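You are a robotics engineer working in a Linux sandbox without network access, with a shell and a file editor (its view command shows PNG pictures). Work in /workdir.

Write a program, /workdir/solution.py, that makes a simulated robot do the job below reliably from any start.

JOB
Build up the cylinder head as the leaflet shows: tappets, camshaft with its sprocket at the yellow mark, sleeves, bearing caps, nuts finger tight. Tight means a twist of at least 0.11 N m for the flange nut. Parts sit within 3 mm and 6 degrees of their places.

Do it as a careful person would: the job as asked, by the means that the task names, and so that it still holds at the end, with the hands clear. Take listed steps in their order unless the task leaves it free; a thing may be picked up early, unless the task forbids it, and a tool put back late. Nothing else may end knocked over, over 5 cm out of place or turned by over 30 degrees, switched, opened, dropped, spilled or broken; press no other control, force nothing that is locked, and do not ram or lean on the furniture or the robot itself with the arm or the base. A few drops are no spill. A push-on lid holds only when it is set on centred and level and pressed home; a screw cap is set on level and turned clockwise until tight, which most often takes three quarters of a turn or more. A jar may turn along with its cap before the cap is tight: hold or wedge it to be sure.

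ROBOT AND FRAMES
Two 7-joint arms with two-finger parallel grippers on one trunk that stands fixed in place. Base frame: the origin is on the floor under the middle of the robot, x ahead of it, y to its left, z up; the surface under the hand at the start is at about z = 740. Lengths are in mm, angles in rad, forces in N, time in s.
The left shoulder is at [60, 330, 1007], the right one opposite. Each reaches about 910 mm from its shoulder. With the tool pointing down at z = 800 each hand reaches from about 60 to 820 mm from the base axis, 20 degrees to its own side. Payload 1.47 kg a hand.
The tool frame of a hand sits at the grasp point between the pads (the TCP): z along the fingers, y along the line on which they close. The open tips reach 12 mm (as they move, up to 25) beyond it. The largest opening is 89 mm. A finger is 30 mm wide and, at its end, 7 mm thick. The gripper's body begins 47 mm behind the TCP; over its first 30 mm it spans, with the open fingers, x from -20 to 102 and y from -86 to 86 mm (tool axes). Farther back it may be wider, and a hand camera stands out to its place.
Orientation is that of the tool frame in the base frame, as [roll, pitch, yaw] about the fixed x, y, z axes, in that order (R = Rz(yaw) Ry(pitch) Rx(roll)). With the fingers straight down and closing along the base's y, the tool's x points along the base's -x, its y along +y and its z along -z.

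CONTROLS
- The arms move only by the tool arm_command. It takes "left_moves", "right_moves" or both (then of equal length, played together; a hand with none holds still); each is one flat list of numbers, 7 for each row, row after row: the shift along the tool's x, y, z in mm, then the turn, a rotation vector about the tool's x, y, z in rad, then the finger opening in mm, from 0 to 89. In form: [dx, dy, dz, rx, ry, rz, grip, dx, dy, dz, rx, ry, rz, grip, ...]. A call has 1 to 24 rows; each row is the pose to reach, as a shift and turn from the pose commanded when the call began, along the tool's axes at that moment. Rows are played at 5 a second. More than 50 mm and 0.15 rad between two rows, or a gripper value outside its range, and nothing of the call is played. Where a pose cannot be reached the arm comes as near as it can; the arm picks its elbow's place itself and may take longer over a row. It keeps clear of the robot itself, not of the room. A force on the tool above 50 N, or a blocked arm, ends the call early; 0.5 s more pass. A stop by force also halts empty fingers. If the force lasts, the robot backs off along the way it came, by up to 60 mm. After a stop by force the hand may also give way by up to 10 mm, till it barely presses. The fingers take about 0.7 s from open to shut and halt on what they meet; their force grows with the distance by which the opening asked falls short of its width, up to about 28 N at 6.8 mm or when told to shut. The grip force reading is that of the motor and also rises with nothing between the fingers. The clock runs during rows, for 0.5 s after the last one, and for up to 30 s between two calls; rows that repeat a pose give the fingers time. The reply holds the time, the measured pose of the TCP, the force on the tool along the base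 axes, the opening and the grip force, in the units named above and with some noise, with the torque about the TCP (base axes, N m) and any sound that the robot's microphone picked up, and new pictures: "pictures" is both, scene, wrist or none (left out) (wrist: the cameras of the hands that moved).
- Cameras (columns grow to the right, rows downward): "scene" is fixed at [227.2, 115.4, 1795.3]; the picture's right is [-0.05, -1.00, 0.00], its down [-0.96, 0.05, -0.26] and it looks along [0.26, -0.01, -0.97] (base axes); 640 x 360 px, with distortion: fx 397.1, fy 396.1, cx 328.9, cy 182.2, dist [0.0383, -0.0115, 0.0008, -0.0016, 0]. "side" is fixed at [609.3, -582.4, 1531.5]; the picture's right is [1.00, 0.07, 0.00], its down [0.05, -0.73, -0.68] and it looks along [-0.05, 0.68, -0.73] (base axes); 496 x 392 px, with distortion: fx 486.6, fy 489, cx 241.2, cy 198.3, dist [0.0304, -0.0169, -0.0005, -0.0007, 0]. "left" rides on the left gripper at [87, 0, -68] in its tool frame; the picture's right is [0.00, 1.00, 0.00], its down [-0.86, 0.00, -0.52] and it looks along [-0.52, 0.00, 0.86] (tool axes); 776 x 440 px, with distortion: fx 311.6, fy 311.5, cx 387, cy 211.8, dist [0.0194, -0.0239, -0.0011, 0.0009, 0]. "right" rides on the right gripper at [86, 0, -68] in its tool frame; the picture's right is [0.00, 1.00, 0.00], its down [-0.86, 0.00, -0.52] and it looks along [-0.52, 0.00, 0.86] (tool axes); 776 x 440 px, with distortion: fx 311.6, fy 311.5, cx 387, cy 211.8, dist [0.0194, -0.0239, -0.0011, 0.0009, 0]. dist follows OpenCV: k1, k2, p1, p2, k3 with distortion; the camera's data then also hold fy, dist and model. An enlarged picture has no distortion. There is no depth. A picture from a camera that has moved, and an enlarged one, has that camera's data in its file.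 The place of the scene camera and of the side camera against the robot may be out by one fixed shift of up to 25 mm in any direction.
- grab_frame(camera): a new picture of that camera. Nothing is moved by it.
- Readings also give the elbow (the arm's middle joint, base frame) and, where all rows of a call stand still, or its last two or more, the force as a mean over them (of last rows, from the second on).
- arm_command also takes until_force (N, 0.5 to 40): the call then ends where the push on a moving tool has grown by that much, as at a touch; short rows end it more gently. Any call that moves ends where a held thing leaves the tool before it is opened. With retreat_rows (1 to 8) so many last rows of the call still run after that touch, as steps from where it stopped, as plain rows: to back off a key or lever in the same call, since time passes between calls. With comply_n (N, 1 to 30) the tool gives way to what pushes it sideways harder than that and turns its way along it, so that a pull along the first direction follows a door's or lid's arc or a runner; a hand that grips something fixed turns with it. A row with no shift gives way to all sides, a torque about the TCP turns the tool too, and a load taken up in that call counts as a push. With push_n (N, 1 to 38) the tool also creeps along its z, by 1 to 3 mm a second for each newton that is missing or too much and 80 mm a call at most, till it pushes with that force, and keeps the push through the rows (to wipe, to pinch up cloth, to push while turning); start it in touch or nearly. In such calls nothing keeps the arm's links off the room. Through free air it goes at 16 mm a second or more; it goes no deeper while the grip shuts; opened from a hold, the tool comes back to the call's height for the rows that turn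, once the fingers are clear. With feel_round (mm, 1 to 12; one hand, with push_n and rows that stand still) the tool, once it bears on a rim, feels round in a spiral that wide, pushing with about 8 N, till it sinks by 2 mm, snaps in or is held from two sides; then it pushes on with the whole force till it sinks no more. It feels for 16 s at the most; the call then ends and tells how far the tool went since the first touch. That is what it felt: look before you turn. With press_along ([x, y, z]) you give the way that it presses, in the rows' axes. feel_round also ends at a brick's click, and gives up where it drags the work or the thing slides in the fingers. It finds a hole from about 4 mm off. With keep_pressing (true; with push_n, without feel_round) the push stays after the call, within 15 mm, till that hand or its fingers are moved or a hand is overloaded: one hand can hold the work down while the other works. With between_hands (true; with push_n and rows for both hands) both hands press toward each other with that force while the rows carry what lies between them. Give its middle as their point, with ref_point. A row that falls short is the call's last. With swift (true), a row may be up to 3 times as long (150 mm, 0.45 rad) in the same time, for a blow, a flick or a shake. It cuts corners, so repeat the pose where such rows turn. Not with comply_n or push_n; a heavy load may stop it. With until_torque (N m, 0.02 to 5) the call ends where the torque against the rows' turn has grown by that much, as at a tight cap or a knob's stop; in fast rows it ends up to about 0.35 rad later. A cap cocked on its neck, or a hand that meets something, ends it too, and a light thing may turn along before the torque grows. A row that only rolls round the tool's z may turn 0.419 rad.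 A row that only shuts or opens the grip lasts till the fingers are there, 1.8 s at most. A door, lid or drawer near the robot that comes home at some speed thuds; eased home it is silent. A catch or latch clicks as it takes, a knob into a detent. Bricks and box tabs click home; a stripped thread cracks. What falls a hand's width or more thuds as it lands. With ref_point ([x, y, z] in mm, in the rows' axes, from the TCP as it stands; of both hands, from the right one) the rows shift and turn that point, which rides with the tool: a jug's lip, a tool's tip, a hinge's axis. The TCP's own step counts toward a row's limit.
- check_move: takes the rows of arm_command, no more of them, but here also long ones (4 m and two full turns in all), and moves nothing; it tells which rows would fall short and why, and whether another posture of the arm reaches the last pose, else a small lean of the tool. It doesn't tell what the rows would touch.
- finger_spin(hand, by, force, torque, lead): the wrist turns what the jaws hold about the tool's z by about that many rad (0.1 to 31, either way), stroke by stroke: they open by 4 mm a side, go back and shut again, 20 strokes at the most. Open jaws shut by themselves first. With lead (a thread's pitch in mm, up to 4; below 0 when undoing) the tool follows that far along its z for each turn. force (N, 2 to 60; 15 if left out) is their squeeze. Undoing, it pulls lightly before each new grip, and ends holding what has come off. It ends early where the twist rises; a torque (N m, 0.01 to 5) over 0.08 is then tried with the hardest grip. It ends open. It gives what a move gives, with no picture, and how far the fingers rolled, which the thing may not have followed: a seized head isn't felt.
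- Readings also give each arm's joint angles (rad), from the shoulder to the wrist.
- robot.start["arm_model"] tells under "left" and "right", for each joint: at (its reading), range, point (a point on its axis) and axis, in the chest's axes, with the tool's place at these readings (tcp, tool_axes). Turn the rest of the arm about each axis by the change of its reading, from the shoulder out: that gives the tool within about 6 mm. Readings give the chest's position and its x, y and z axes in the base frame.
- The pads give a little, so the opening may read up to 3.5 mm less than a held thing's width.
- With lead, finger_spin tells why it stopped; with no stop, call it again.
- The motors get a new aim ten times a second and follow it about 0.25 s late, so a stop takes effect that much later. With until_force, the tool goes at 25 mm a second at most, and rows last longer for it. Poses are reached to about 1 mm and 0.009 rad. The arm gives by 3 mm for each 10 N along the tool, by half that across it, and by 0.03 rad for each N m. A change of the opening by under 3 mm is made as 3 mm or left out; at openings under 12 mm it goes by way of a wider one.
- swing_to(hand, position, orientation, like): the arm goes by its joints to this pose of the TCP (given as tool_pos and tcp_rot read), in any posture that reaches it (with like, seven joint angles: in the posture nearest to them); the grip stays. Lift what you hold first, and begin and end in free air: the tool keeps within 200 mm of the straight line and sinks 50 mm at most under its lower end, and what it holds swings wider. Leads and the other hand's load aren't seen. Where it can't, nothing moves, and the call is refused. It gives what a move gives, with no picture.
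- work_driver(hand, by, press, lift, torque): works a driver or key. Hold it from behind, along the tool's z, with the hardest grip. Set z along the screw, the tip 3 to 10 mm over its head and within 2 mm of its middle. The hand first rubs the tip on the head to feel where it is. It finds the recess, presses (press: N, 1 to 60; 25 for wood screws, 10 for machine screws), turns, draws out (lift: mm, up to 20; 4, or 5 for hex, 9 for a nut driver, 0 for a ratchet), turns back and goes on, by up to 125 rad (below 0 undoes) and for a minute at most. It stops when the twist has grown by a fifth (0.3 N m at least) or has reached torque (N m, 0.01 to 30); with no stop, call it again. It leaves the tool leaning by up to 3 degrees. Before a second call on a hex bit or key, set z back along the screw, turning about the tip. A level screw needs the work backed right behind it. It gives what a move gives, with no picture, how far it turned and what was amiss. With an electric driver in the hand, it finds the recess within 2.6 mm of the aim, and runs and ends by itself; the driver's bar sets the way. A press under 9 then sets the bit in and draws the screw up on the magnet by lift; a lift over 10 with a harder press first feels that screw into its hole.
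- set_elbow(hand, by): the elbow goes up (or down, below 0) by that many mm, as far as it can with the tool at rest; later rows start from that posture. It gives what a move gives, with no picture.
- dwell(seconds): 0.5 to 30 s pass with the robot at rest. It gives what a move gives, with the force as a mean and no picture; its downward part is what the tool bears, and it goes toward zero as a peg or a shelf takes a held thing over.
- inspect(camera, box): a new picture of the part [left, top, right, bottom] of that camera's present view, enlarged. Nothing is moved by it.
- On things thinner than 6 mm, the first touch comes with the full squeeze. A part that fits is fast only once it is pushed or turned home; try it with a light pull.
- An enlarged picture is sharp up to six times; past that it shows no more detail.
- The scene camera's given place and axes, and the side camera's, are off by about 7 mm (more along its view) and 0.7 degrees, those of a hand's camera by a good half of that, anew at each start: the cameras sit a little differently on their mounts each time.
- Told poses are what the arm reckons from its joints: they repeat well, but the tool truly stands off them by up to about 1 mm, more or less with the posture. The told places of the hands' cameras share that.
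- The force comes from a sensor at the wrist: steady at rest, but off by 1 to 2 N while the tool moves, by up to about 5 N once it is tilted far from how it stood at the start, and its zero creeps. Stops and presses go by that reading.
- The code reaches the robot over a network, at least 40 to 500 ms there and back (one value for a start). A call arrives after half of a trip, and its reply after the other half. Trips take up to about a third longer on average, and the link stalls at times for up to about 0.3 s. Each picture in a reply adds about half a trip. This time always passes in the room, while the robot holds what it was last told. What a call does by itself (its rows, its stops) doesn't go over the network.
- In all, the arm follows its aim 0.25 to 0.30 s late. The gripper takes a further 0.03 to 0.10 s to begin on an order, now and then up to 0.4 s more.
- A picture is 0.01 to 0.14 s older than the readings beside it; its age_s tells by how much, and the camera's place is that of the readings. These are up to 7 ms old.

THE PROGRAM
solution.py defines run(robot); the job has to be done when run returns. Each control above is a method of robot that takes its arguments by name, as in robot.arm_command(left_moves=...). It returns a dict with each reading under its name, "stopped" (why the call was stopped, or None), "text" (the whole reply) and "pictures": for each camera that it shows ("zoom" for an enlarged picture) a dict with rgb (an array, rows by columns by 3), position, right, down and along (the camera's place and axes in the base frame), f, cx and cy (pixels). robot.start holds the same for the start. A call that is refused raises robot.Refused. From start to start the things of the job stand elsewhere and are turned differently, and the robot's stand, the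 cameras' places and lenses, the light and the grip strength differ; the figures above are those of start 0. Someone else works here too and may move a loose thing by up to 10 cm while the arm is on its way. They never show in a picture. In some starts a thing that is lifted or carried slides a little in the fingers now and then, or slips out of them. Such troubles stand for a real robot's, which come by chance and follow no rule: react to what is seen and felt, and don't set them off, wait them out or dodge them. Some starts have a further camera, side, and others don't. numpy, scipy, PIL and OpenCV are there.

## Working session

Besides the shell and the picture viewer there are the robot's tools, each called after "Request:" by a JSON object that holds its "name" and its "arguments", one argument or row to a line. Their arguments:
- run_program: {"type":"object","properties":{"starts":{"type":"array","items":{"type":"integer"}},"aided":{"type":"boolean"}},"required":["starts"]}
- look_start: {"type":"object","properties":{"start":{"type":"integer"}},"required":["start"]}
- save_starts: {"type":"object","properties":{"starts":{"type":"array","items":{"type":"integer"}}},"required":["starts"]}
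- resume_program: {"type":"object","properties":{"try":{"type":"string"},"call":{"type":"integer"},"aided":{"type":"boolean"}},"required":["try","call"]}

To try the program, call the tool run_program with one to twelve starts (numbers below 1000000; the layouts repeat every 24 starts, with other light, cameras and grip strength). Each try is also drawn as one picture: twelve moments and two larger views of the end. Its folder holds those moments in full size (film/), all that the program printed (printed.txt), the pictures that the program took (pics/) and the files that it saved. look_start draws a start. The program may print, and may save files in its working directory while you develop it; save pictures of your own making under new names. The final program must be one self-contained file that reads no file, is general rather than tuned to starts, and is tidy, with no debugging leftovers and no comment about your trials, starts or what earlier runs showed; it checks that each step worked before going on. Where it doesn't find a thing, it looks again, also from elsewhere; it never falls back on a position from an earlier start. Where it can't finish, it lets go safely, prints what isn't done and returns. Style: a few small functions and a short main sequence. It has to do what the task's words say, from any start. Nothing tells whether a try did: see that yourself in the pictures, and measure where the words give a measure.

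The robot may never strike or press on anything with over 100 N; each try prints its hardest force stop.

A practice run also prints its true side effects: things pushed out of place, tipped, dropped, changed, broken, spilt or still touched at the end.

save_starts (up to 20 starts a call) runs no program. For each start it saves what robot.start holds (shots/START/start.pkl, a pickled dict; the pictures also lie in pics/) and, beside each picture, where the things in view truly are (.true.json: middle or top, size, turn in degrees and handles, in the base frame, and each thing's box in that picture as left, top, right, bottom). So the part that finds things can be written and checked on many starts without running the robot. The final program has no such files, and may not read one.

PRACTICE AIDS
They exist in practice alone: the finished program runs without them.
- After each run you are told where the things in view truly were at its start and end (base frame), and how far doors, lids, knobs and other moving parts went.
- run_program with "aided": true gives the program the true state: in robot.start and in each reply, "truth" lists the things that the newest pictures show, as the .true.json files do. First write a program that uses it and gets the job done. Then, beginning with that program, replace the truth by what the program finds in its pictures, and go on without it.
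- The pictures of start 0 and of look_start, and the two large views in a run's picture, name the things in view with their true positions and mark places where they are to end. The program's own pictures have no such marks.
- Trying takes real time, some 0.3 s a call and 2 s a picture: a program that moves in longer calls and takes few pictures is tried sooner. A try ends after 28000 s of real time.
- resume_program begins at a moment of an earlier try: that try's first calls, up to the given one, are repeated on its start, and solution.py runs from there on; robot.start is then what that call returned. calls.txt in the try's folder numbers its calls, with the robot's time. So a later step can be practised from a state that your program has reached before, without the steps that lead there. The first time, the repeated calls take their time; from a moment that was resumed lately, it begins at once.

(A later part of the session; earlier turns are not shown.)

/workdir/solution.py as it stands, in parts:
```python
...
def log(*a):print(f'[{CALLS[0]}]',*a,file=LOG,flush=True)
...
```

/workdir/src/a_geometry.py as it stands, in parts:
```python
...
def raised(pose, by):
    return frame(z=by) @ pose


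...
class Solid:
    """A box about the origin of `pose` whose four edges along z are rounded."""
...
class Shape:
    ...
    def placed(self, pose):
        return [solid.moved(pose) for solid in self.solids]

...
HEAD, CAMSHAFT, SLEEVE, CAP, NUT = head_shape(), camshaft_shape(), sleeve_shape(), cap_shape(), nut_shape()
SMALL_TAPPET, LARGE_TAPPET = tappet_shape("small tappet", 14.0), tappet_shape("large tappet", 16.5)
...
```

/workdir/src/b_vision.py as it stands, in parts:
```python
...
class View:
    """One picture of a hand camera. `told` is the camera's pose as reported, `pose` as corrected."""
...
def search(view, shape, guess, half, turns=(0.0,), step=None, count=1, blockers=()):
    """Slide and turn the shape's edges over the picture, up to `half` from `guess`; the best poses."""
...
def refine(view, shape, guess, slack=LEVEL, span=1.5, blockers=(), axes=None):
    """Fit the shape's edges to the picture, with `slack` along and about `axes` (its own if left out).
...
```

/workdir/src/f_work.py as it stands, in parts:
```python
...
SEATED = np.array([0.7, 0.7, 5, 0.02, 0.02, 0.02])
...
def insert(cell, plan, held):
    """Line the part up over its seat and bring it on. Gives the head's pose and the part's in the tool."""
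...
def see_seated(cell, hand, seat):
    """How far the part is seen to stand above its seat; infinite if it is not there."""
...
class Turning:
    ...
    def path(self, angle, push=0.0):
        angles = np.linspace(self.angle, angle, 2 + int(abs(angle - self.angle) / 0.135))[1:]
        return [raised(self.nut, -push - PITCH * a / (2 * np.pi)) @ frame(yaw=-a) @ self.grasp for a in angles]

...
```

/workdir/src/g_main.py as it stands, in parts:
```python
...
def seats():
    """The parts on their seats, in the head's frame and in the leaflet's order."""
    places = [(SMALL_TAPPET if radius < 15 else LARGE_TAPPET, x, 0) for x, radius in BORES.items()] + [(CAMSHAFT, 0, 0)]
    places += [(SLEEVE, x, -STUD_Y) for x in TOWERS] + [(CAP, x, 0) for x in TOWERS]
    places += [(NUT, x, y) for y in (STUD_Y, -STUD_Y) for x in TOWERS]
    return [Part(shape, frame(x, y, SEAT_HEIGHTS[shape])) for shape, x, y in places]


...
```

Request:
{"name": "run_program", "arguments": {
  "starts": [1,2,3,4,5,7,10,14],
  "aided": true
}}

```text
start 1: the program ran to its end; ended at 439 s after 249 calls; force stops 0; side effects: none; picture: runs/024_start1/film.png
truly, at the start (base frame, mm): small tappet middle [458.0, 168.0, 754.0], turned -21.0 degrees; large tappet middle [477.0, -54.0, 754.0], turned -102.0 degrees; large tappet middle [510.0, -229.0, 754.0], turned -111.0 degrees; small tappet middle [475.0, 92.0, 754.0], turned -133.0 degrees; small tappet middle [475.0, 16.0, 754.0], turned -159.0 degrees; large tappet middle [451.0, -239.0, 754.0], turned -104.0 degrees; camshaft middle [546.0, -7.0, 774.0], turned -89.0 degrees; dowel sleeve middle [555.0, 260.0, 748.0], turned -161.0 degrees; bearing cap middle [614.0, 304.0, 750.0], turned 85.0 degrees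; dowel sleeve middle [515.0, 221.0, 748.0], turned -95.0 degrees; bearing cap middle [636.0, 236.0, 750.0], turned 73.0 degrees; flange nut middle [624.0, -197.0, 746.0], turned -157.0 degrees; flange nut middle [745.0, -246.0, 746.0], turned 91.0 degrees; flange nut middle [636.0, -315.0, 746.0], turned -16.0 degrees; flange nut middle [776.0, -197.0, 746.0], turned 158.0 degrees; camshaft rest middle [545.0, 9.0, 757.0], turned -89.0 degrees
truly, at the end (base frame, mm): small tappet middle [686.0, -85.0, 815.0], turned 28.0 degrees; large tappet middle [678.0, 77.0, 815.0], turned 154.0 degrees; large tappet middle [681.0, 14.0, 815.0], turned -153.0 degrees; small tappet middle [683.0, -23.0, 815.0], turned -42.0 degrees; small tappet middle [677.0, 114.0, 815.0], turned -164.0 degrees; large tappet middle [687.0, -123.0, 815.0], turned -45.0 degrees; camshaft middle [683.0, -21.0, 850.0], turned -88.0 degrees; dowel sleeve middle [658.0, -55.0, 853.0], turned 75.0 degrees; bearing cap middle [614.0, 304.0, 750.0], turned 85.0 degrees; dowel sleeve middle [654.0, 45.0, 853.0], turned -144.0 degrees; bearing cap middle [636.0, 236.0, 750.0], turned 73.0 degrees; flange nut middle [624.0, -197.0, 746.0], turned -157.0 degrees; flange nut middle [745.0, -246.0, 746.0], turned 91.0 degrees; flange nut middle [636.0, -315.0, 746.0], turned -16.0 degrees; flange nut middle [776.0, -197.0, 746.0], turned 158.0 degrees; camshaft rest middle [545.0, 9.0, 757.0], turned -89.0 degrees
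TROUBLE 249 mount the sleeve is not home
real 874 s

start 2: the program crashed; ended at 507 s after 274 calls; force stops 0; side effects: none; picture: runs/024_start2/film.png
truly, at the start (base frame, mm): small tappet middle [441.0, 132.0, 754.0], turned -34.0 degrees; large tappet middle [443.0, -82.0, 754.0], turned -90.0 degrees; large tappet middle [464.0, -171.0, 754.0], turned -111.0 degrees; small tappet middle [501.0, 126.0, 754.0], turned -94.0 degrees; small tappet middle [460.0, 74.0, 754.0], turned 4.0 degrees; large tappet middle [471.0, -258.0, 754.0], turned -14.0 degrees; camshaft middle [554.0, -64.0, 774.0], turned -99.0 degrees; dowel sleeve middle [465.0, 218.0, 748.0], turned -65.0 degrees; bearing cap middle [591.0, 226.0, 750.0], turned -54.0 degrees; dowel sleeve middle [539.0, 160.0, 748.0], turned -108.0 degrees; bearing cap middle [718.0, 198.0, 750.0], turned -169.0 degrees; flange nut middle [564.0, -255.0, 746.0], turned -68.0 degrees; flange nut middle [726.0, -283.0, 746.0], turned -132.0 degrees; flange nut middle [620.0, -390.0, 746.0], turned -173.0 degrees; flange nut middle [634.0, -331.0, 746.0], turned -79.0 degrees; camshaft rest middle [556.0, -48.0, 757.0], turned -99.0 degrees
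truly, at the end (base frame, mm): small tappet middle [686.0, -140.0, 815.0], turned -31.0 degrees; large tappet middle [693.0, 22.0, 815.0], turned 145.0 degrees; large tappet middle [684.0, -178.0, 815.0], turned -55.0 degrees; small tappet middle [694.0, 60.0, 815.0], turned 165.0 degrees; small tappet middle [689.0, -78.0, 815.0], turned 100.0 degrees; large tappet middle [690.0, -40.0, 815.0], turned -38.0 degrees; camshaft middle [688.0, -74.0, 850.0], turned -93.0 degrees; dowel sleeve middle [661.0, -107.0, 853.0], turned -83.0 degrees; bearing cap middle [591.0, 226.0, 750.0], turned -54.0 degrees; dowel sleeve middle [666.0, -7.0, 853.0], turned -157.0 degrees; bearing cap middle [718.0, 198.0, 750.0], turned -169.0 degrees; flange nut middle [564.0, -255.0, 746.0], turned -68.0 degrees; flange nut middle [726.0, -283.0, 746.0], turned -132.0 degrees; flange nut middle [620.0, -390.0, 746.0], turned -173.0 degrees; flange nut middle [634.0, -331.0, 746.0], turned -79.0 degrees; fuse middle [870.0, 402.0, 809.0], turned -3.0 degrees
TROUBLE 79 pick a part has been moved
Traceback (most recent call last):
  File "solution.py", line 1325, in run
    else:_run(robot)
         ~~~~^^^^^^^
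  File "solution.py", line 1224, in run
    mount(cell, seat)
    ~~~~~^^^^^^^^^^^^
  File "solution.py", line 1280, in g
    try:r=f(*a,**k)
          ~^^^^^^^^
  File "solution.py", line 1187, in mount
    plan, head, held = fetch(cell, seat)
                       ~~~~~^^^^^^^^^^^^
  File "solution.py", line 1176, in fetch
    held = pick(cell, plan)
  File "solution.py", line 1280, in g
    try:r=f(*a,**k)
          ~^^^^^^^^
  File "solution.py", line 975, in pick
    pose = see_loose(cell, plan)
  File "solution.py", line 964, in see_loose
    pose = frame(*pose[:3, 3], heading(plan.start)) if LOOKS.get(part.shape) == [0.0] else pose
                                                       ^^^^^^^^^^^^^^^^^^^^^^^^^^^^^^
ValueError: The truth value of an array with more than one element is ambiguous. Use a.any() or a.all()

start 3: the program ran to its end; ended at 404 s after 214 calls; force stops 0; side effects: none; picture: runs/024_start3/film.png
truly, at the start (base frame, mm): small tappet middle [418.0, 199.0, 754.0], turned 176.0 degrees; large tappet middle [383.0, -56.0, 754.0], turned -93.0 degrees; large tappet middle [395.0, -120.0, 754.0], turned -94.0 degrees; small tappet middle [420.0, 142.0, 754.0], turned -103.0 degrees; small tappet middle [387.0, 28.0, 754.0], turned 73.0 degrees; large tappet middle [370.0, -208.0, 754.0], turned -116.0 degrees; camshaft middle [488.0, -43.0, 774.0], turned -97.0 degrees; dowel sleeve middle [443.0, 272.0, 748.0], turned -118.0 degrees; bearing cap middle [746.0, 221.0, 750.0], turned 162.0 degrees; dowel sleeve middle [477.0, 238.0, 748.0], turned -125.0 degrees; bearing cap middle [593.0, 222.0, 750.0], turned -87.0 degrees; flange nut middle [572.0, -224.0, 746.0], turned -64.0 degrees; flange nut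 middle [705.0, -224.0, 746.0], turned 36.0 degrees; flange nut middle [612.0, -304.0, 746.0], turned 17.0 degrees; flange nut middle [476.0, -307.0, 746.0], turned -168.0 degrees; camshaft rest middle [490.0, -27.0, 757.0], turned -97.0 degrees
truly, at the end (base frame, mm): small tappet middle [616.0, -99.0, 815.0], turned -158.0 degrees; large tappet middle [620.0, 0.0, 815.0], turned -138.0 degrees; large tappet middle [623.0, 62.0, 815.0], turned -131.0 degrees; small tappet middle [618.0, -37.0, 815.0], turned -67.0 degrees; small tappet middle [625.0, 101.0, 815.0], turned 112.0 degrees; large tappet middle [615.0, -137.0, 815.0], turned 169.0 degrees; camshaft middle [619.0, -35.0, 850.0], turned -92.0 degrees; dowel sleeve middle [443.0, 272.0, 748.0], turned -118.0 degrees; bearing cap middle [746.0, 221.0, 750.0], turned 162.0 degrees; dowel sleeve middle [595.0, 32.0, 853.0], turned 165.0 degrees; bearing cap middle [593.0, 222.0, 750.0], turned -87.0 degrees; flange nut middle [572.0, -224.0, 746.0], turned -64.0 degrees; flange nut middle [705.0, -224.0, 746.0], turned 36.0 degrees; flange nut middle [612.0, -304.0, 746.0], turned 17.0 degrees; flange nut middle [476.0, -307.0, 746.0], turned -168.0 degrees; camshaft rest middle [490.0, -27.0, 757.0], turned -97.0 degrees
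TROUBLE 214 mount the sleeve is not home
real 802 s

start 4: the program ran to its end; ended at 474 s after 239 calls; force stops 1, the hardest at 81 N; side effects: none; picture: runs/024_start4/film.png
truly, at the start (base frame, mm): small tappet middle [458.0, 161.0, 754.0], turned 2.0 degrees; large tappet middle [465.0, -25.0, 754.0], turned 150.0 degrees; large tappet middle [539.0, -204.0, 754.0], turned -76.0 degrees; small tappet middle [423.0, 81.0, 754.0], turned 74.0 degrees; small tappet middle [482.0, 93.0, 754.0], turned -16.0 degrees; large tappet middle [464.0, -154.0, 754.0], turned 51.0 degrees; camshaft middle [576.0, -9.0, 774.0], turned -84.0 degrees; dowel sleeve middle [491.0, 280.0, 748.0], turned 35.0 degrees; bearing cap middle [752.0, 256.0, 750.0], turned -13.0 degrees; dowel sleeve middle [526.0, 227.0, 748.0], turned -1.0 degrees; bearing cap middle [660.0, 268.0, 750.0], turned 156.0 degrees; flange nut middle [614.0, -208.0, 746.0], turned 132.0 degrees; flange nut middle [824.0, -245.0, 746.0], turned -152.0 degrees; flange nut middle [546.0, -300.0, 746.0], turned 147.0 degrees; flange nut middle [759.0, -314.0, 746.0], turned -105.0 degrees
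truly, at the end (base frame, mm): small tappet middle [707.0, -79.0, 815.0], turned 54.0 degrees; large tappet middle [702.0, 83.0, 815.0], turned 171.0 degrees; large tappet middle [704.0, 21.0, 815.0], turned -96.0 degrees; small tappet middle [705.0, -17.0, 815.0], turned -72.0 degrees; small tappet middle [701.0, 121.0, 815.0], turned -109.0 degrees; large tappet middle [709.0, -117.0, 815.0], turned 9.0 degrees; camshaft middle [705.0, -14.0, 850.0], turned -88.0 degrees; dowel sleeve middle [491.0, 280.0, 748.0], turned 35.0 degrees; bearing cap middle [752.0, 256.0, 750.0], turned -13.0 degrees; dowel sleeve middle [677.0, 51.0, 853.0], turned -32.0 degrees; bearing cap middle [660.0, 268.0, 750.0], turned 156.0 degrees; flange nut middle [614.0, -208.0, 746.0], turned 132.0 degrees; flange nut middle [824.0, -245.0, 746.0], turned -152.0 degrees; flange nut middle [546.0, -300.0, 746.0], turned 147.0 degrees; flange nut middle [759.0, -314.0, 746.0], turned -105.0 degrees; camshaft rest middle [573.0, 7.0, 757.0], turned -84.0 degrees
TROUBLE 239 mount the sleeve is not home
real 947 s

start 5: the program ran to its end; ended at 425 s after 228 calls; force stops 1, the hardest at 87 N; side effects: none; picture: runs/024_start5/film.png
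truly, at the start (base frame, mm): small tappet middle [617.0, 214.0, 754.0], turned 116.0 degrees; large tappet middle [469.0, -71.0, 754.0], turned -30.0 degrees; large tappet middle [452.0, -162.0, 754.0], turned -70.0 degrees; small tappet middle [478.0, 161.0, 754.0], turned -101.0 degrees; small tappet middle [478.0, 0.0, 754.0], turned 61.0 degrees; large tappet middle [471.0, -252.0, 754.0], turned -144.0 degrees; camshaft middle [571.0, -59.0, 774.0], turned -91.0 degrees; dowel sleeve middle [564.0, 234.0, 748.0], turned 80.0 degrees; bearing cap middle [704.0, 223.0, 750.0], turned -128.0 degrees; dowel sleeve middle [462.0, 100.0, 748.0], turned -120.0 degrees; bearing cap middle [739.0, 160.0, 750.0], turned -82.0 degrees; flange nut middle [642.0, -276.0, 746.0], turned -129.0 degrees; flange nut middle [718.0, -242.0, 746.0], turned -154.0 degrees; flange nut middle [584.0, -252.0, 746.0], turned -43.0 degrees; flange nut middle [670.0, -323.0, 746.0], turned -42.0 degrees
truly, at the end (base frame, mm): small tappet middle [698.0, 83.0, 815.0], turned 37.0 degrees; large tappet middle [697.0, 45.0, 815.0], turned -45.0 degrees; large tappet middle [696.0, -17.0, 815.0], turned 98.0 degrees; small tappet middle [695.0, -55.0, 815.0], turned -61.0 degrees; small tappet middle [693.0, -117.0, 815.0], turned 42.0 degrees; large tappet middle [692.0, -155.0, 815.0], turned -87.0 degrees; camshaft middle [695.0, -52.0, 850.0], turned -91.0 degrees; dowel sleeve middle [564.0, 234.0, 748.0], turned 80.0 degrees; bearing cap middle [704.0, 223.0, 750.0], turned -128.0 degrees; dowel sleeve middle [671.0, 15.0, 855.0], turned -77.0 degrees; bearing cap middle [739.0, 160.0, 750.0], turned -82.0 degrees; flange nut middle [642.0, -276.0, 746.0], turned -129.0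 degrees; flange nut middle [718.0, -242.0, 746.0], turned -154.0 degrees; flange nut middle [584.0, -252.0, 746.0], turned -43.0 degrees; flange nut middle [670.0, -323.0, 746.0], turned -42.0 degrees; camshaft rest middle [571.0, -43.0, 757.0], turned -91.0 degrees
TROUBLE 78 pick a part has been moved
TROUBLE 228 mount the sleeve is not home
real 861 s

start 7: the program crashed; ended at 528 s after 265 calls; force stops 0; side effects: none; picture: runs/024_start7/film.png
truly, at the start (base frame, mm): small tappet middle [503.0, 33.0, 754.0], turned -78.0 degrees; large tappet middle [390.0, -132.0, 754.0], turned -67.0 degrees; large tappet middle [408.0, -206.0, 754.0], turned -105.0 degrees; small tappet middle [473.0, 138.0, 754.0], turned 63.0 degrees; small tappet middle [395.0, -39.0, 754.0], turned -83.0 degrees; large tappet middle [497.0, -388.0, 754.0], turned 72.0 degrees; camshaft middle [496.0, -163.0, 774.0], turned -92.0 degrees; dowel sleeve middle [580.0, 210.0, 748.0], turned -132.0 degrees; bearing cap middle [659.0, 210.0, 750.0], turned -49.0 degrees; dowel sleeve middle [396.0, 15.0, 748.0], turned 164.0 degrees; bearing cap middle [705.0, 108.0, 750.0], turned -91.0 degrees; flange nut middle [584.0, -371.0, 746.0], turned -160.0 degrees; flange nut middle [621.0, -305.0, 746.0], turned 22.0 degrees; flange nut middle [583.0, -485.0, 746.0], turned 162.0 degrees; flange nut middle [637.0, -387.0, 746.0], turned 10.0 degrees; camshaft rest middle [496.0, -147.0, 757.0], turned -92.0 degrees
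truly, at the end (base frame, mm): small tappet middle [640.0, 32.0, 815.0], turned -65.0 degrees; large tappet middle [641.0, -68.0, 815.0], turned -8.0 degrees; large tappet middle [641.0, -6.0, 815.0], turned -135.0 degrees; small tappet middle [642.0, -106.0, 815.0], turned 106.0 degrees; small tappet middle [642.0, -168.0, 815.0], turned -34.0 degrees; large tappet middle [643.0, -206.0, 815.0], turned 154.0 degrees; camshaft middle [641.0, -103.0, 850.0], turned -89.0 degrees; dowel sleeve middle [616.0, -137.0, 854.0], turned 126.0 degrees; bearing cap middle [659.0, 210.0, 750.0], turned -49.0 degrees; dowel sleeve middle [615.0, -37.0, 853.0], turned 111.0 degrees; bearing cap middle [705.0, 108.0, 750.0], turned -91.0 degrees; flange nut middle [584.0, -371.0, 746.0], turned -160.0 degrees; flange nut middle [621.0, -305.0, 746.0], turned 22.0 degrees; flange nut middle [583.0, -485.0, 746.0], turned 162.0 degrees; flange nut middle [637.0, -387.0, 746.0], turned 10.0 degrees; fuse middle [797.0, 383.0, 809.0], turned 1.0 degrees
TROUBLE 217 pick a part has been moved
Traceback (most recent call last):
  File "solution.py", line 1325, in run
    else:_run(robot)
         ~~~~^^^^^^^
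  File "solution.py", line 1224, in run
    mount(cell, seat)
    ~~~~~^^^^^^^^^^^^
  File "solution.py", line 1280, in g
    try:r=f(*a,**k)
          ~^^^^^^^^
  File "solution.py", line 1187, in mount
    plan, head, held = fetch(cell, seat)
                       ~~~~~^^^^^^^^^^^^
  File "solution.py", line 1176, in fetch
    held = pick(cell, plan)
  File "solution.py", line 1280, in g
    try:r=f(*a,**k)
          ~^^^^^^^^
  File "solution.py", line 975, in pick
    pose = see_loose(cell, plan)
  File "solution.py", line 964, in see_loose
    pose = frame(*pose[:3, 3], heading(plan.start)) if LOOKS.get(part.shape) == [0.0] else pose
                                                       ^^^^^^^^^^^^^^^^^^^^^^^^^^^^^^
ValueError: The truth value of an array with more than one element is ambiguous. Use a.any() or a.all()

start 10: the program ran to its end; ended at 433 s after 204 calls; force stops 0; side effects: cam dowel1 is still touched; picture: runs/024_start10/film.png
truly, at the start (base frame, mm): small tappet middle [439.0, 256.0, 754.0], turned 9.0 degrees; large tappet middle [419.0, -14.0, 754.0], turned -94.0 degrees; large tappet middle [395.0, -74.0, 754.0], turned 12.0 degrees; small tappet middle [550.0, 195.0, 754.0], turned -70.0 degrees; small tappet middle [441.0, 135.0, 754.0], turned 105.0 degrees; large tappet middle [490.0, -268.0, 754.0], turned -87.0 degrees; camshaft middle [517.0, -42.0, 774.0], turned -90.0 degrees; dowel sleeve middle [494.0, 300.0, 748.0], turned -50.0 degrees; bearing cap middle [580.0, 273.0, 750.0], turned 80.0 degrees; dowel sleeve middle [427.0, 178.0, 748.0], turned -136.0 degrees; bearing cap middle [765.0, 229.0, 750.0], turned -129.0 degrees; flange nut middle [585.0, -244.0, 746.0], turned -130.0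 degrees; flange nut middle [699.0, -262.0, 746.0], turned 178.0 degrees; flange nut middle [617.0, -321.0, 746.0], turned 73.0 degrees; flange nut middle [780.0, -306.0, 746.0], turned -163.0 degrees; camshaft rest middle [517.0, -26.0, 757.0], turned -90.0 degrees
truly, at the end (base frame, mm): small tappet middle [665.0, -84.0, 815.0], turned 42.0 degrees; large tappet middle [673.0, 78.0, 815.0], turned -135.0 degrees; large tappet middle [670.0, 16.0, 815.0], turned 37.0 degrees; small tappet middle [675.0, 116.0, 815.0], turned -57.0 degrees; small tappet middle [668.0, -22.0, 815.0], turned 100.0 degrees; large tappet middle [663.0, -122.0, 815.0], turned -32.0 degrees; camshaft middle [668.0, -19.0, 850.0], turned -93.0 degrees; dowel sleeve middle [494.0, 300.0, 748.0], turned -50.0 degrees; bearing cap middle [580.0, 273.0, 750.0], turned 80.0 degrees; dowel sleeve middle [646.0, 48.0, 856.0], turned -110.0 degrees; bearing cap middle [765.0, 229.0, 750.0], turned -129.0 degrees; flange nut middle [585.0, -244.0, 746.0], turned -130.0 degrees; flange nut middle [699.0, -262.0, 746.0], turned 178.0 degrees; flange nut middle [617.0, -321.0, 746.0], turned 73.0 degrees; flange nut middle [780.0, -306.0, 746.0], turned -163.0 degrees; camshaft rest middle [516.0, -27.0, 757.0], turned -90.0 degrees
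TROUBLE 204 mount the sleeve is not home
real 852 s

start 14: the program crashed; ended at 496 s after 271 calls; force stops 0; side effects: none; picture: runs/024_start14/film.png
truly, at the start (base frame, mm): small tappet middle [370.0, 150.0, 754.0], turned -105.0 degrees; large tappet middle [333.0, -70.0, 754.0], turned 161.0 degrees; large tappet middle [300.0, -164.0, 754.0], turned 53.0 degrees; small tappet middle [365.0, 23.0, 754.0], turned 164.0 degrees; small tappet middle [296.0, 4.0, 754.0], turned -32.0 degrees; large tappet middle [334.0, -233.0, 754.0], turned -106.0 degrees; camshaft middle [420.0, -81.0, 774.0], turned -96.0 degrees; dowel sleeve middle [420.0, 165.0, 748.0], turned -45.0 degrees; bearing cap middle [666.0, 170.0, 750.0], turned -31.0 degrees; dowel sleeve middle [511.0, 187.0, 748.0], turned 20.0 degrees; bearing cap middle [481.0, 143.0, 750.0], turned -82.0 degrees; flange nut middle [495.0, -298.0, 746.0], turned 40.0 degrees; flange nut middle [629.0, -275.0, 746.0], turned 61.0 degrees; flange nut middle [453.0, -315.0, 746.0], turned 135.0 degrees; flange nut middle [487.0, -363.0, 746.0], turned 55.0 degrees; camshaft rest middle [421.0, -65.0, 757.0], turned -96.0 degrees
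truly, at the end (base frame, mm): small tappet middle [563.0, 31.0, 815.0], turned -102.0 degrees; large tappet middle [559.0, -7.0, 815.0], turned 127.0 degrees; large tappet middle [538.0, -206.0, 815.0], turned -36.0 degrees; small tappet middle [549.0, -107.0, 815.0], turned -163.0 degrees; small tappet middle [542.0, -168.0, 815.0], turned 3.0 degrees; large tappet middle [553.0, -69.0, 815.0], turned -159.0 degrees; camshaft middle [549.0, -104.0, 850.0], turned -96.0 degrees; dowel sleeve middle [530.0, -35.0, 853.0], turned -104.0 degrees; bearing cap middle [666.0, 170.0, 750.0], turned -31.0 degrees; dowel sleeve middle [520.0, -135.0, 853.0], turned -9.0 degrees; bearing cap middle [481.0, 143.0, 750.0], turned -82.0 degrees; flange nut middle [495.0, -298.0, 746.0], turned 40.0 degrees; flange nut middle [629.0, -275.0, 746.0], turned 61.0 degrees; flange nut middle [453.0, -315.0, 746.0], turned 135.0 degrees; flange nut middle [487.0, -363.0, 746.0], turned 55.0 degrees; camshaft rest middle [421.0, -65.0, 757.0], turned -96.0 degrees
TROUBLE 60 pick a part has been moved
Traceback (most recent call last):
  File "solution.py", line 1325, in run
    else:_run(robot)
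         ~~~~^^^^^^^
  File "solution.py", line 1224, in run
    mount(cell, seat)
    ~~~~~^^^^^^^^^^^^
  File "solution.py", line 1280, in g
    try:r=f(*a,**k)
          ~^^^^^^^^
  File "solution.py", line 1187, in mount
    plan, head, held = fetch(cell, seat)
                       ~~~~~^^^^^^^^^^^^
  File "solution.py", line 1176, in fetch
    held = pick(cell, plan)
  File "solution.py", line 1280, in g
    try:r=f(*a,**k)
          ~^^^^^^^^
  File "solution.py", line 975, in pick
    pose = see_loose(cell, plan)
  File "solution.py", line 964, in see_loose
    pose = frame(*pose[:3, 3], heading(plan.start)) if LOOKS.get(part.shape) == [0.0] else pose
                                                       ^^^^^^^^^^^^^^^^^^^^^^^^^^^^^^
ValueError: The truth value of an array with more than one element is ambiguous. Use a.any() or a.all()
```

```bash
cd /workdir && for s in 4 5 10; do echo "== $s"; awk '/PICK sleeve/{n++} n>=1' runs/024_start$s/log.txt | grep -v -e STOCK -e 'fit see_loose' -e '^ ' | tail -n +4 | cut -c1-170 | head -36; done
```

```text
== 4
[215]   fit see_held sleeve d [-0.23  0.85 -0.02  0.02  0.49 -0.  ] score 0.80
[215]   fit see_held sleeve d [ 0.42  0.87 -0.62  0.04  0.21  0.02] score 0.78
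[215]   fit see_held sleeve d [ 0.02  0.01 -0.02  0.03 -0.01  0.03] score 0.70
[216]   fit see_head head d [ 0.03  0.27  0.14 -0.    0.01  0.09] score 0.82
[218]   play <genexpr> r 13 err [-0.11 -0.16 -0.23] z 885.2 F [0.1 0.1 0. ] T [-0.01  0.04  0.01] gap 12.2  
[218] home [-0.11 -0.16  7.77] tool axes [ 1.76  0.1  -7.57]
[218] INSERTED joints [ 0.27  0.86  0.48  1.16 -0.49  0.97  0.41]
[222]   play <genexpr> r 7 err [ 0.37 -0.57 -0.21] z 897.2 F [ 0.2 -0.2  0. ] T [0.01 0.03 0.01] gap 18.6  
[224]   play <genexpr> r 6 err [0.27 0.73 7.89] z 892.3 F [0.8 0.4 0.7] T [-0.03  0.06  0.01] gap 11.0 stopped in row 6 (right hand): the force on the tool changed by as 
[225]   play bear_down r 2 err [-0.2 -0.3  4. ] z 892.3 F [-1.5  0.1  5. ] T [-0.02  0.14  0.01] gap 11.0  
[226]   play bear_down r 2 err [0.27 0.08 7.5 ] z 891.8 F [-1.3 -0.8  7.7] T [-0.05  0.12  0.02] gap 11.0  
[227]   play bear_down r 2 err [ 0.5   0.08 11.  ] z 891.3 F [-3.3 -2.3 11.9] T [-0.1   0.19  0.  ] gap 11.8  
[228]   play bear_down r 2 err [ 1.23  0.95 13.9 ] z 890.2 F [-2.6 -2.1 15.1] T [-0.09  0.16  0.  ] gap 11.8  
[229]   play bear_down r 2 err [ 2.18  1.48 17.1 ] z 889.4 F [-2.1 -1.1 17.2] T [-0.13  0.12  0.  ] gap 11.8  
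[230]   play bear_down r 2 err [ 2.5   1.65 19.2 ] z 887.5 F [-1.9 -0.4 19.1] T [-0.09  0.17 -0.01] gap 11.8  
[231]   play bear_down r 2 err [ 2.88  1.65 23.2 ] z 887.5 F [-2.6 -2.  23.4] T [-0.11  0.24  0.02] gap 11.8  
[232]   play bear_down r 2 err [ 3.53  2.15 27.2 ] z 887.5 F [-4.7 -3.5 27.9] T [-0.19  0.3   0.01] gap 11.8  
[233]   play bear_down r 2 err [ 4.5   2.93 31.2 ] z 887.5 F [-2.6 -1.6 30.6] T [-0.16  0.26  0.01] gap 11.8  
[234]   play bear_down r 2 err [ 5.15  3.33 35.2 ] z 887.5 F [-4.7 -3.2 35.2] T [-0.21  0.33  0.03] gap 11.8  
[235]   play bear_down r 2 err [ 5.02  3.12 31.78] z 880.7 F [-5.  -2.6  2.2] T [-0.01 -0.14 -0.03] gap 11.8 stopped in row 2 (right hand): the force on the tool passed i
[236]   play bear_down r 3 err [-0.3 -0.2 -8. ] z 884.3 F [-1.3 -0.8 -8.7] T [-0.07  0.03  0.02] gap 11.8  
[237]   play press_home r 1 err [ 1.5  0.1 -0.3] z 894.0 F [ 0.   0.1 -0.1] T [-0.02  0.    0.01] gap 18.2  
[238] PRESSED -7.71
[239]   fit see_head head d [ 0.07  0.05  0.51 -0.01  0.    0.12] score 0.79
[239]   fit see_seated sleeve d [-0.15 -0.11  1.48  0.26 -0.38  0.  ] score 0.81
[239]   fit see_seated sleeve d [-0.15 -0.03 -1.9   0.02 -0.76  0.  ] score 0.81
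[239]   fit see_seated sleeve d [-0.26  0.05 -2.05  0.4   0.04 -0.  ] score 0.58
[239]   fit see_seated sleeve d [-0.26  0.01 -0.17 -0.14  0.25 -0.  ] score 0.47
[239] SEATED 1.48
[239] TROUBLE in mount the sleeve is not home
[239] Traceback (most recent call last):
<run_path>.Trouble: the sleeve is not home

== 5
[206]   fit see_held sleeve d [0.49 0.71 0.04 0.05 0.22 0.03] score 0.79
[206]   fit see_held sleeve d [-0.03  0.01  0.03  0.04 -0.01  0.05] score 0.72
[207]   fit see_head head d [-0.02  0.21 -0.08 -0.01  0.    0.08] score 0.79
[209]   play <genexpr> r 12 err [ 0.4   0.22 -0.56] z 884.2 F [-0.1  0.2  0.6] T [-0.03  0.02  0.  ] gap 12.0  
[209] home [0.4  0.22 7.44] tool axes [ 2.35 -0.07 -7.07]
[209] INSERTED joints [-0.07  0.94  0.96  1.32 -0.93  1.05  0.65]
[213]   play <genexpr> r 7 err [-0.1  -0.1  -0.08] z 893.1 F [-0.3  0.4  0.7] T [-0.06 -0.03 -0.02] gap 18.9  
[215]   play <genexpr> r 6 err [0.2  0.5  8.72] z 888.9 F [-0.1  0.9  1.4] T [-0.04  0.02  0.  ] gap 8.7 stopped in row 6 (right hand): the force on the tool changed by a
[216]   play bear_down r 2 err [ 0.12 -0.12  3.8 ] z 888.7 F [-1.9 -0.9  5.8] T [-0.03  0.03 -0.01] gap 8.7  
[217]   play bear_down r 2 err [ 0.2 -0.1  6.1] z 887.0 F [-0.7 -0.1  7.8] T [-0.05 -0.05 -0.01] gap 9.3  
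[218]   play bear_down r 2 err [0.27 0.03 9.6 ] z 886.5 F [-2.2 -0.8 12.6] T [-0.09 -0.07 -0.03] gap 9.6  
[219]   play bear_down r 2 err [ 0.82  0.42 13.1 ] z 886.0 F [-4.5 -2.5 17.4] T [-0.14 -0.09 -0.03] gap 9.9  
[220]   play bear_down r 2 err [ 1.85  0.95 16.8 ] z 885.7 F [-4.2 -2.2 20.5] T [-0.09 -0.15 -0.03] gap 9.9  
[221]   play bear_down r 2 err [ 2.7  1.1 19.8] z 884.7 F [-3.3 -2.4 24.2] T [-0.15 -0.17 -0.04] gap 9.9  
[222]   play bear_down r 2 err [ 3.42  1.7  23.7 ] z 884.6 F [-2.6 -2.1 28.3] T [-0.12 -0.27 -0.04] gap 9.9  
[223]   play bear_down r 2 err [ 3.97  2.22 27.6 ] z 884.5 F [-3.4 -3.7 33.1] T [-0.15 -0.3  -0.06] gap 9.9  
[224]   play bear_down r 2 err [ 3.42  2.35 22.3 ] z 875.2 F [-0.9  0.   2.7] T [-0.11  0.   -0.02] gap 11.7 stopped in row 2 (right hand): the force on the tool passed i
[225]   play bear_down r 4 err [-0.3  0.2  1. ] z 889.9 F [-4.5 -2.   0.4] T [-0.1   0.09 -0.02] gap 11.7  
[226]   play press_home r 1 err [ 0.8 -0.2 -0.8] z 890.1 F [-0.1  0.4  0.5] T [-0.07 -0.01 -0.02] gap 18.0  
[227] PRESSED -8.98
[228]   fit see_head head d [ 0.07  0.29  0.08 -0.01 -0.01  0.1 ] score 0.82
[228]   fit see_seated sleeve d [ 0.23 -0.23  2.49  0.32  0.01  0.  ] score 0.79
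[228]   fit see_seated sleeve d [ 0.18 -0.08 -1.06  0.33 -0.18 -0.  ] score 0.80
[228]   fit see_seated sleeve d [ 0.02  0.15 -2.37  0.29  0.08 -0.  ] score 0.57
[228]   fit see_seated sleeve d [ 0.12 -0.15 -1.56  0.11  0.19  0.  ] score 0.49
[228] SEATED 2.94
[228] TROUBLE in mount the sleeve is not home
[228] Traceback (most recent call last):
<run_path>.Trouble: the sleeve is not home

== 10
[194]   fit see_held sleeve d [-0.55  0.5  -0.01  0.05  0.25  0.04] score 0.52
[194]   fit see_held sleeve d [ 6.84  0.64 -7.6  -0.06 -2.87 -0.1 ] score 0.42
[194]   fit see_held sleeve d [ 1.85  0.09 -2.03 -0.01 -0.64 -0.01] score 0.40
[195]   fit see_head head d [ 0.31  0.34 -0.4   0.   -0.01 -0.02] score 0.78
[197]   play <genexpr> r 12 err [ 0.17 -0.    0.14] z 884.9 F [-0.3 -0.6  0.5] T [ 0.05 -0.03  0.02] gap 12.0  
[197] home [ 0.17 -0.    8.14] tool axes [ 2.22  0.05 -7.83]
[197] INSERTED joints [ 0.    0.91  0.93  1.33 -0.9   1.05  0.72]
[201]   play <genexpr> r 7 err [-0.17  0.22 -0.11] z 892.5 F [-0.2 -0.3  0.5] T [ 0.03 -0.02  0.  ] gap 18.8  
[203]   play <genexpr> r 6 err [0.13 0.42 0.69] z 880.3 F [-0.5 -0.4  3.1] T [ 0.03 -0.03  0.  ] gap 12.0  
[203] PRESSED -inf
[204]   fit see_head head d [ 0.15  0.49 -0.23  0.01 -0.03 -0.03] score 0.76
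[204]   fit see_seated sleeve d [ 0.07  0.14  0.48  0.06 -0.12  0.  ] score 0.39
[204]   fit see_seated sleeve d [ 0.18  0.09 -0.86  0.01  0.24  0.  ] score 0.60
[204]   fit see_seated sleeve d [ 0.02  0.09  0.26  0.28 -0.19 -0.  ] score 0.41
[204]   fit see_seated sleeve d [-0.07 -0.08 -0.72  0.12 -0.09 -0.  ] score 0.33
[204] SEATED 3.14
[204] TROUBLE in mount the sleeve is not home
[204] Traceback (most recent call last):
<run_path>.Trouble: the sleeve is not home
```

```bash
cd /workdir && for s in 1 2 3 7 14; do echo "== $s"; awk '/PICK sleeve/{n++} n>=1' runs/024_start$s/log.txt | python3 -c "
import sys,re
out=[]
for l in sys.stdin:
    m=re.search(r'play (bear_down|<genexpr>).* z ([\d.]+) F \[ *(\S+) +(\S+) +([-\d.]+) *\].*gap ([\d.]+) ?(\w*)',l)
    if m and (m[1]=='bear_down' or m[7]):out.append(f'{float(m[2])-800:.1f}/{float(m[5]):.0f}/{m[6]}'+('!' if m[7] else ''))
    elif re.search('PRESSED|SEATED',l):out.append(l.split('] ')[1].strip()+('\n' if 'SEATED' in l else ''))
    elif 'PICK' in l:out.append(l[l.find('->'):].strip()+'\n')
print(' '.join(out))
"; done; echo; grep -h -e SEATED -e PRESSED runs/024_start*/log.txt | awk '{printf "%s%s ", ($2=="PRESSED"?"P":""), $3}'
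```

```text
== 1
-> [-50. -26.] [ -0. -15.  22.] drop 8 comfort 48 63 t 648
 88.2/1/7.6! 88.2/6/7.6 88.1/10/7.6 88.0/14/7.6 87.8/18/7.6 87.2/21/7.6 85.2/23/7.6 84.3/26/7.6 84.1/30/7.6 84.1/35/7.6 84.0/37/7.6 84.1/3/7.6! 84.9/-3/7.6 PRESSED 0.47 SEATED 0.56
 -> [ 50. -26.] [ -0. -15. -38.] drop 12 comfort 45 63 t 764
 88.9/2/8.1! 88.6/6/8.1 87.9/10/8.4 86.3/12/8.9 86.2/16/8.4 85.9/20/8.9 85.5/25/8.9 84.7/27/9.2 84.6/33/9.2 84.5/37/9.7 76.8/32/26.7 75.3/32/28.9 74.8/38/29.2 74.9/39/29.7 88.6/0/8.4! PRESSED -9.15 SEATED 0.55

== 2
-> [-50. -26.] [-0. -8. -2.] drop 8 comfort 59 54 t 769
 109.6/-1/12.0! 88.0/0/8.0! 87.8/5/8.0 87.1/8/8.0 85.9/11/8.0 84.0/11/8.4 83.8/18/8.4 83.6/22/8.8 83.5/26/9.2 83.7/30/9.6 83.6/34/10.0 83.5/37/10.0 84.2/3/8.4! 85.6/-1/8.0 PRESSED 0.62 SEATED -0.21
 -> [ 50. -26.] [-0. -8. 28.] drop 12 comfort 58 70 t 921
 86.1/0/8.0! 86.0/5/8.0 85.8/10/8.0 84.1/13/8.0 84.0/17/8.4 83.8/21/8.8 83.6/26/9.2 83.3/31/9.2 83.2/35/10.0 83.2/38/9.2 83.1/38/10.0 83.1/41/10.0 86.1/-1/8.0 PRESSED -0.33 SEATED 0.83
 -> [-50.   0.] [ -0. -15.  -2.] drop 4 comfort 66 55 t 1025

== 3
-> [-50. -26.] [ -0. -15.   8.] drop 8 comfort 49 54 t 683
 88.5/0/7.9! 88.3/6/8.2 87.7/10/8.2 87.5/14/8.2 86.1/16/8.9 84.6/18/9.2 84.0/22/9.2 83.9/28/9.2 83.8/31/9.6 74.2/26/11.9 74.2/31/11.9 74.1/35/11.9 74.1/39/11.9 74.1/39/11.9 74.1/40/11.9 80.6/-11/11.9 PRESSED -9.71 SEATED 1.53

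== 7
-> [-50. -26.] [-0.  0.  1.] drop 8 comfort 38 80 t 713
 87.8/1/7.6! 87.4/6/9.4 85.9/9/9.4 85.5/14/9.7 84.1/17/8.3 84.1/22/7.9 84.0/27/7.6 84.1/32/7.6 84.1/37/7.6 84.0/38/7.6 83.9/40/7.6 85.1/-4/7.6 PRESSED 0.5 SEATED 0.07
 -> [ 50. -26.] [ -0. -15. -39.] drop 12 comfort 45 48 t 831
 -> [ 50. -26.] [ -0. -15. -39.] drop 12 comfort 45 48 t 860
 111.5/1/11.9! 90.4/0/11.5! 90.4/6/11.5 90.1/10/11.5 89.2/13/11.5 87.5/15/11.5 87.5/20/11.5 87.5/23/11.5 87.4/28/11.5 87.4/32/11.5 87.4/36/11.5 87.4/38/11.5 87.4/39/11.5 83.0/-6/11.5 PRESSED -1.85 SEATED 1.21
 -> [-50.  -0.] [-0. -8.  1.] drop 4 comfort 51 52 t 1055

== 14
-> [-50. -26.] [-0.  0. -5.] drop 8 comfort 66 77 t 784
 88.1/0/8.0! 87.8/6/8.4 86.0/9/8.7 85.5/14/8.7 84.6/19/9.1 84.4/24/9.5 84.4/30/9.1 84.4/35/9.1 84.3/40/9.1 89.0/-0/12.5! PRESSED 0.98 SEATED 0.73
 -> [ 50. -26.] [-0. -8. 25.] drop 12 comfort 60 48 t 883
 86.8/-0/8.0! 86.5/6/8.4 86.0/13/9.1 85.1/16/9.9 84.1/20/9.9 84.0/26/9.9 83.9/33/9.9 83.7/38/9.9 83.7/40/9.9 86.7/-0/8.7! PRESSED -0.14 SEATED 0.85
 -> [-50.   0.] [-0. -8. -5.] drop 4 comfort 51 65 t 979


0.98 -0.57 -1.26 -0.33 0.34 1.15 0.8 P0.47 0.56 P-9.15 0.55 0.01 -0.46 -1.45 -0.34 -0.58 1.22 0.25 P-inf 3.14 -0.14 -0.32 0.23 -1.24 -0.54 0.46 0.25 P0.98 0.73 P-0.14 0.85 1.17 -0.83 -0.69 0.33 0.74 0.02 0.92 P0.62 -0.21 P-0.33 0.83 -0.44 -0.51 -1.04 -0.32 0.2 0.3 0.7 P-9.71 1.53 1.52 0.9 -1.47 -0.01 0.35 1.1 0.71 P-7.71 1.48 1.74 -1.5 -1.71 -0.79 -0.27 -0.11 0.48 P-8.98 2.94 0.93 -0.02 0.18 -0.9 -0.44 0.57 0.62 P0.5 0.07 P-1.85 1.21 
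```

```bash
cd /workdir && cat > w/seat_test.py <<'E'
import sys,glob,pickle;sys.path.insert(0,'w')
for f in sorted(glob.glob('src/[a-z]_*.py')):exec(open(f).read())
np.set_printoptions(precision=2,suppress=True,linewidth=170)
SH={s.name:s for s in(SMALL_TAPPET,LARGE_TAPPET,SLEEVE,CAP,NUT,CAMSHAFT,HEAD)}
def load(f):
    d=pickle.load(open(f,'rb'));v=View(dict(d['pic'],rgb=cv2.imdecode(d['png'],1)),d['corr']);v.fingers=[Solid(*s) for s in d['fingers']]
    return v,SH[d['shape']],d['guess'],[Solid(*s) for s in d['blockers']],d
if __name__=='__main__':
  res={}
  for f in sorted(glob.glob('runs/024_start*/v*see_seated.pkl')):
    v,sh,g,b,d=load(f)
    if 'tappet' not in sh.name:continue
    row=[]
    for lat in (.7,.3,.15):
        fits=[refine(v,sh,raised(g,by),np.array([lat,lat,5,.01,.01,.02]),1.5,b) for by in (0,4,8,14)]
        p,s=max(fits,key=lambda f:f[1]);row+=[(p-g)[2,3],s]
    res[f]=row
  a=np.array(list(res.values()));print(a.mean(0),a.std(0),a.min(0),a.max(0),sep='\n')
E
python3 w/seat_test.py
```

```text
[0. 0. 0. 0. 0. 0.]
[0. 0. 0. 0. 0. 0.]
[0. 0. 0. 0. 0. 0.]
[0. 0. 0. 0. 0. 0.]
```

```bash
cd /workdir && python3 - <<'E'
import re
s=open('w/seat_test.py').read()
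s=s[:s.index("if __name__")]+'''
def cases(pat):
  for run in sorted(glob.glob(pat)):
    n=0
    for l in open(run+'/log.txt'):
        m=re.match(r'\\[(\\d+)\\] (SEATED|CHECKPOINT) (\\S+)',l)
        if m and m[2]=='CHECKPOINT':n=int(m[3])
        elif m:yield run,n,'%s/v%04d_see_head.pkl'%(run,int(m[1]))
import re
if __name__=='__main__':
  res={}
  for run,n,f in cases('runs/024_start*'):
    if n>5:continue
    v,_,_,_,d=load(f);head=d['pose'];seat=seats()[n];sh=seat.shape;g=head@seat.pose
    b=HEAD.placed(head)+[x for p in seats()[:n] for x in p.shape.placed(head@p.pose)];row=[]
    for lat in (.7,.3,.15):
        fits=[refine(v,sh,raised(g,by),np.array([lat,lat,5,.01,.01,.02]),1.5,b) for by in (0,4,8,14)]
        p,s=max(fits,key=lambda f:f[1]);row+=[(p-g)[2,3],s]
    res[f]=row
  a=np.array(list(res.values()));print(a.mean(0),a.std(0),a.min(0),a.max(0),sep='\\n')
'''
open('w/seat_test.py','w').write(s)
E
python3 w/seat_test.py
```

```text
[-0.04  0.86  0.18  0.84  0.18  0.83]
[0.95 0.07 0.59 0.07 0.53 0.07]
[-1.74  0.71 -1.43  0.7  -1.21  0.69]
[1.8  0.99 1.54 0.96 1.38 0.95]
```

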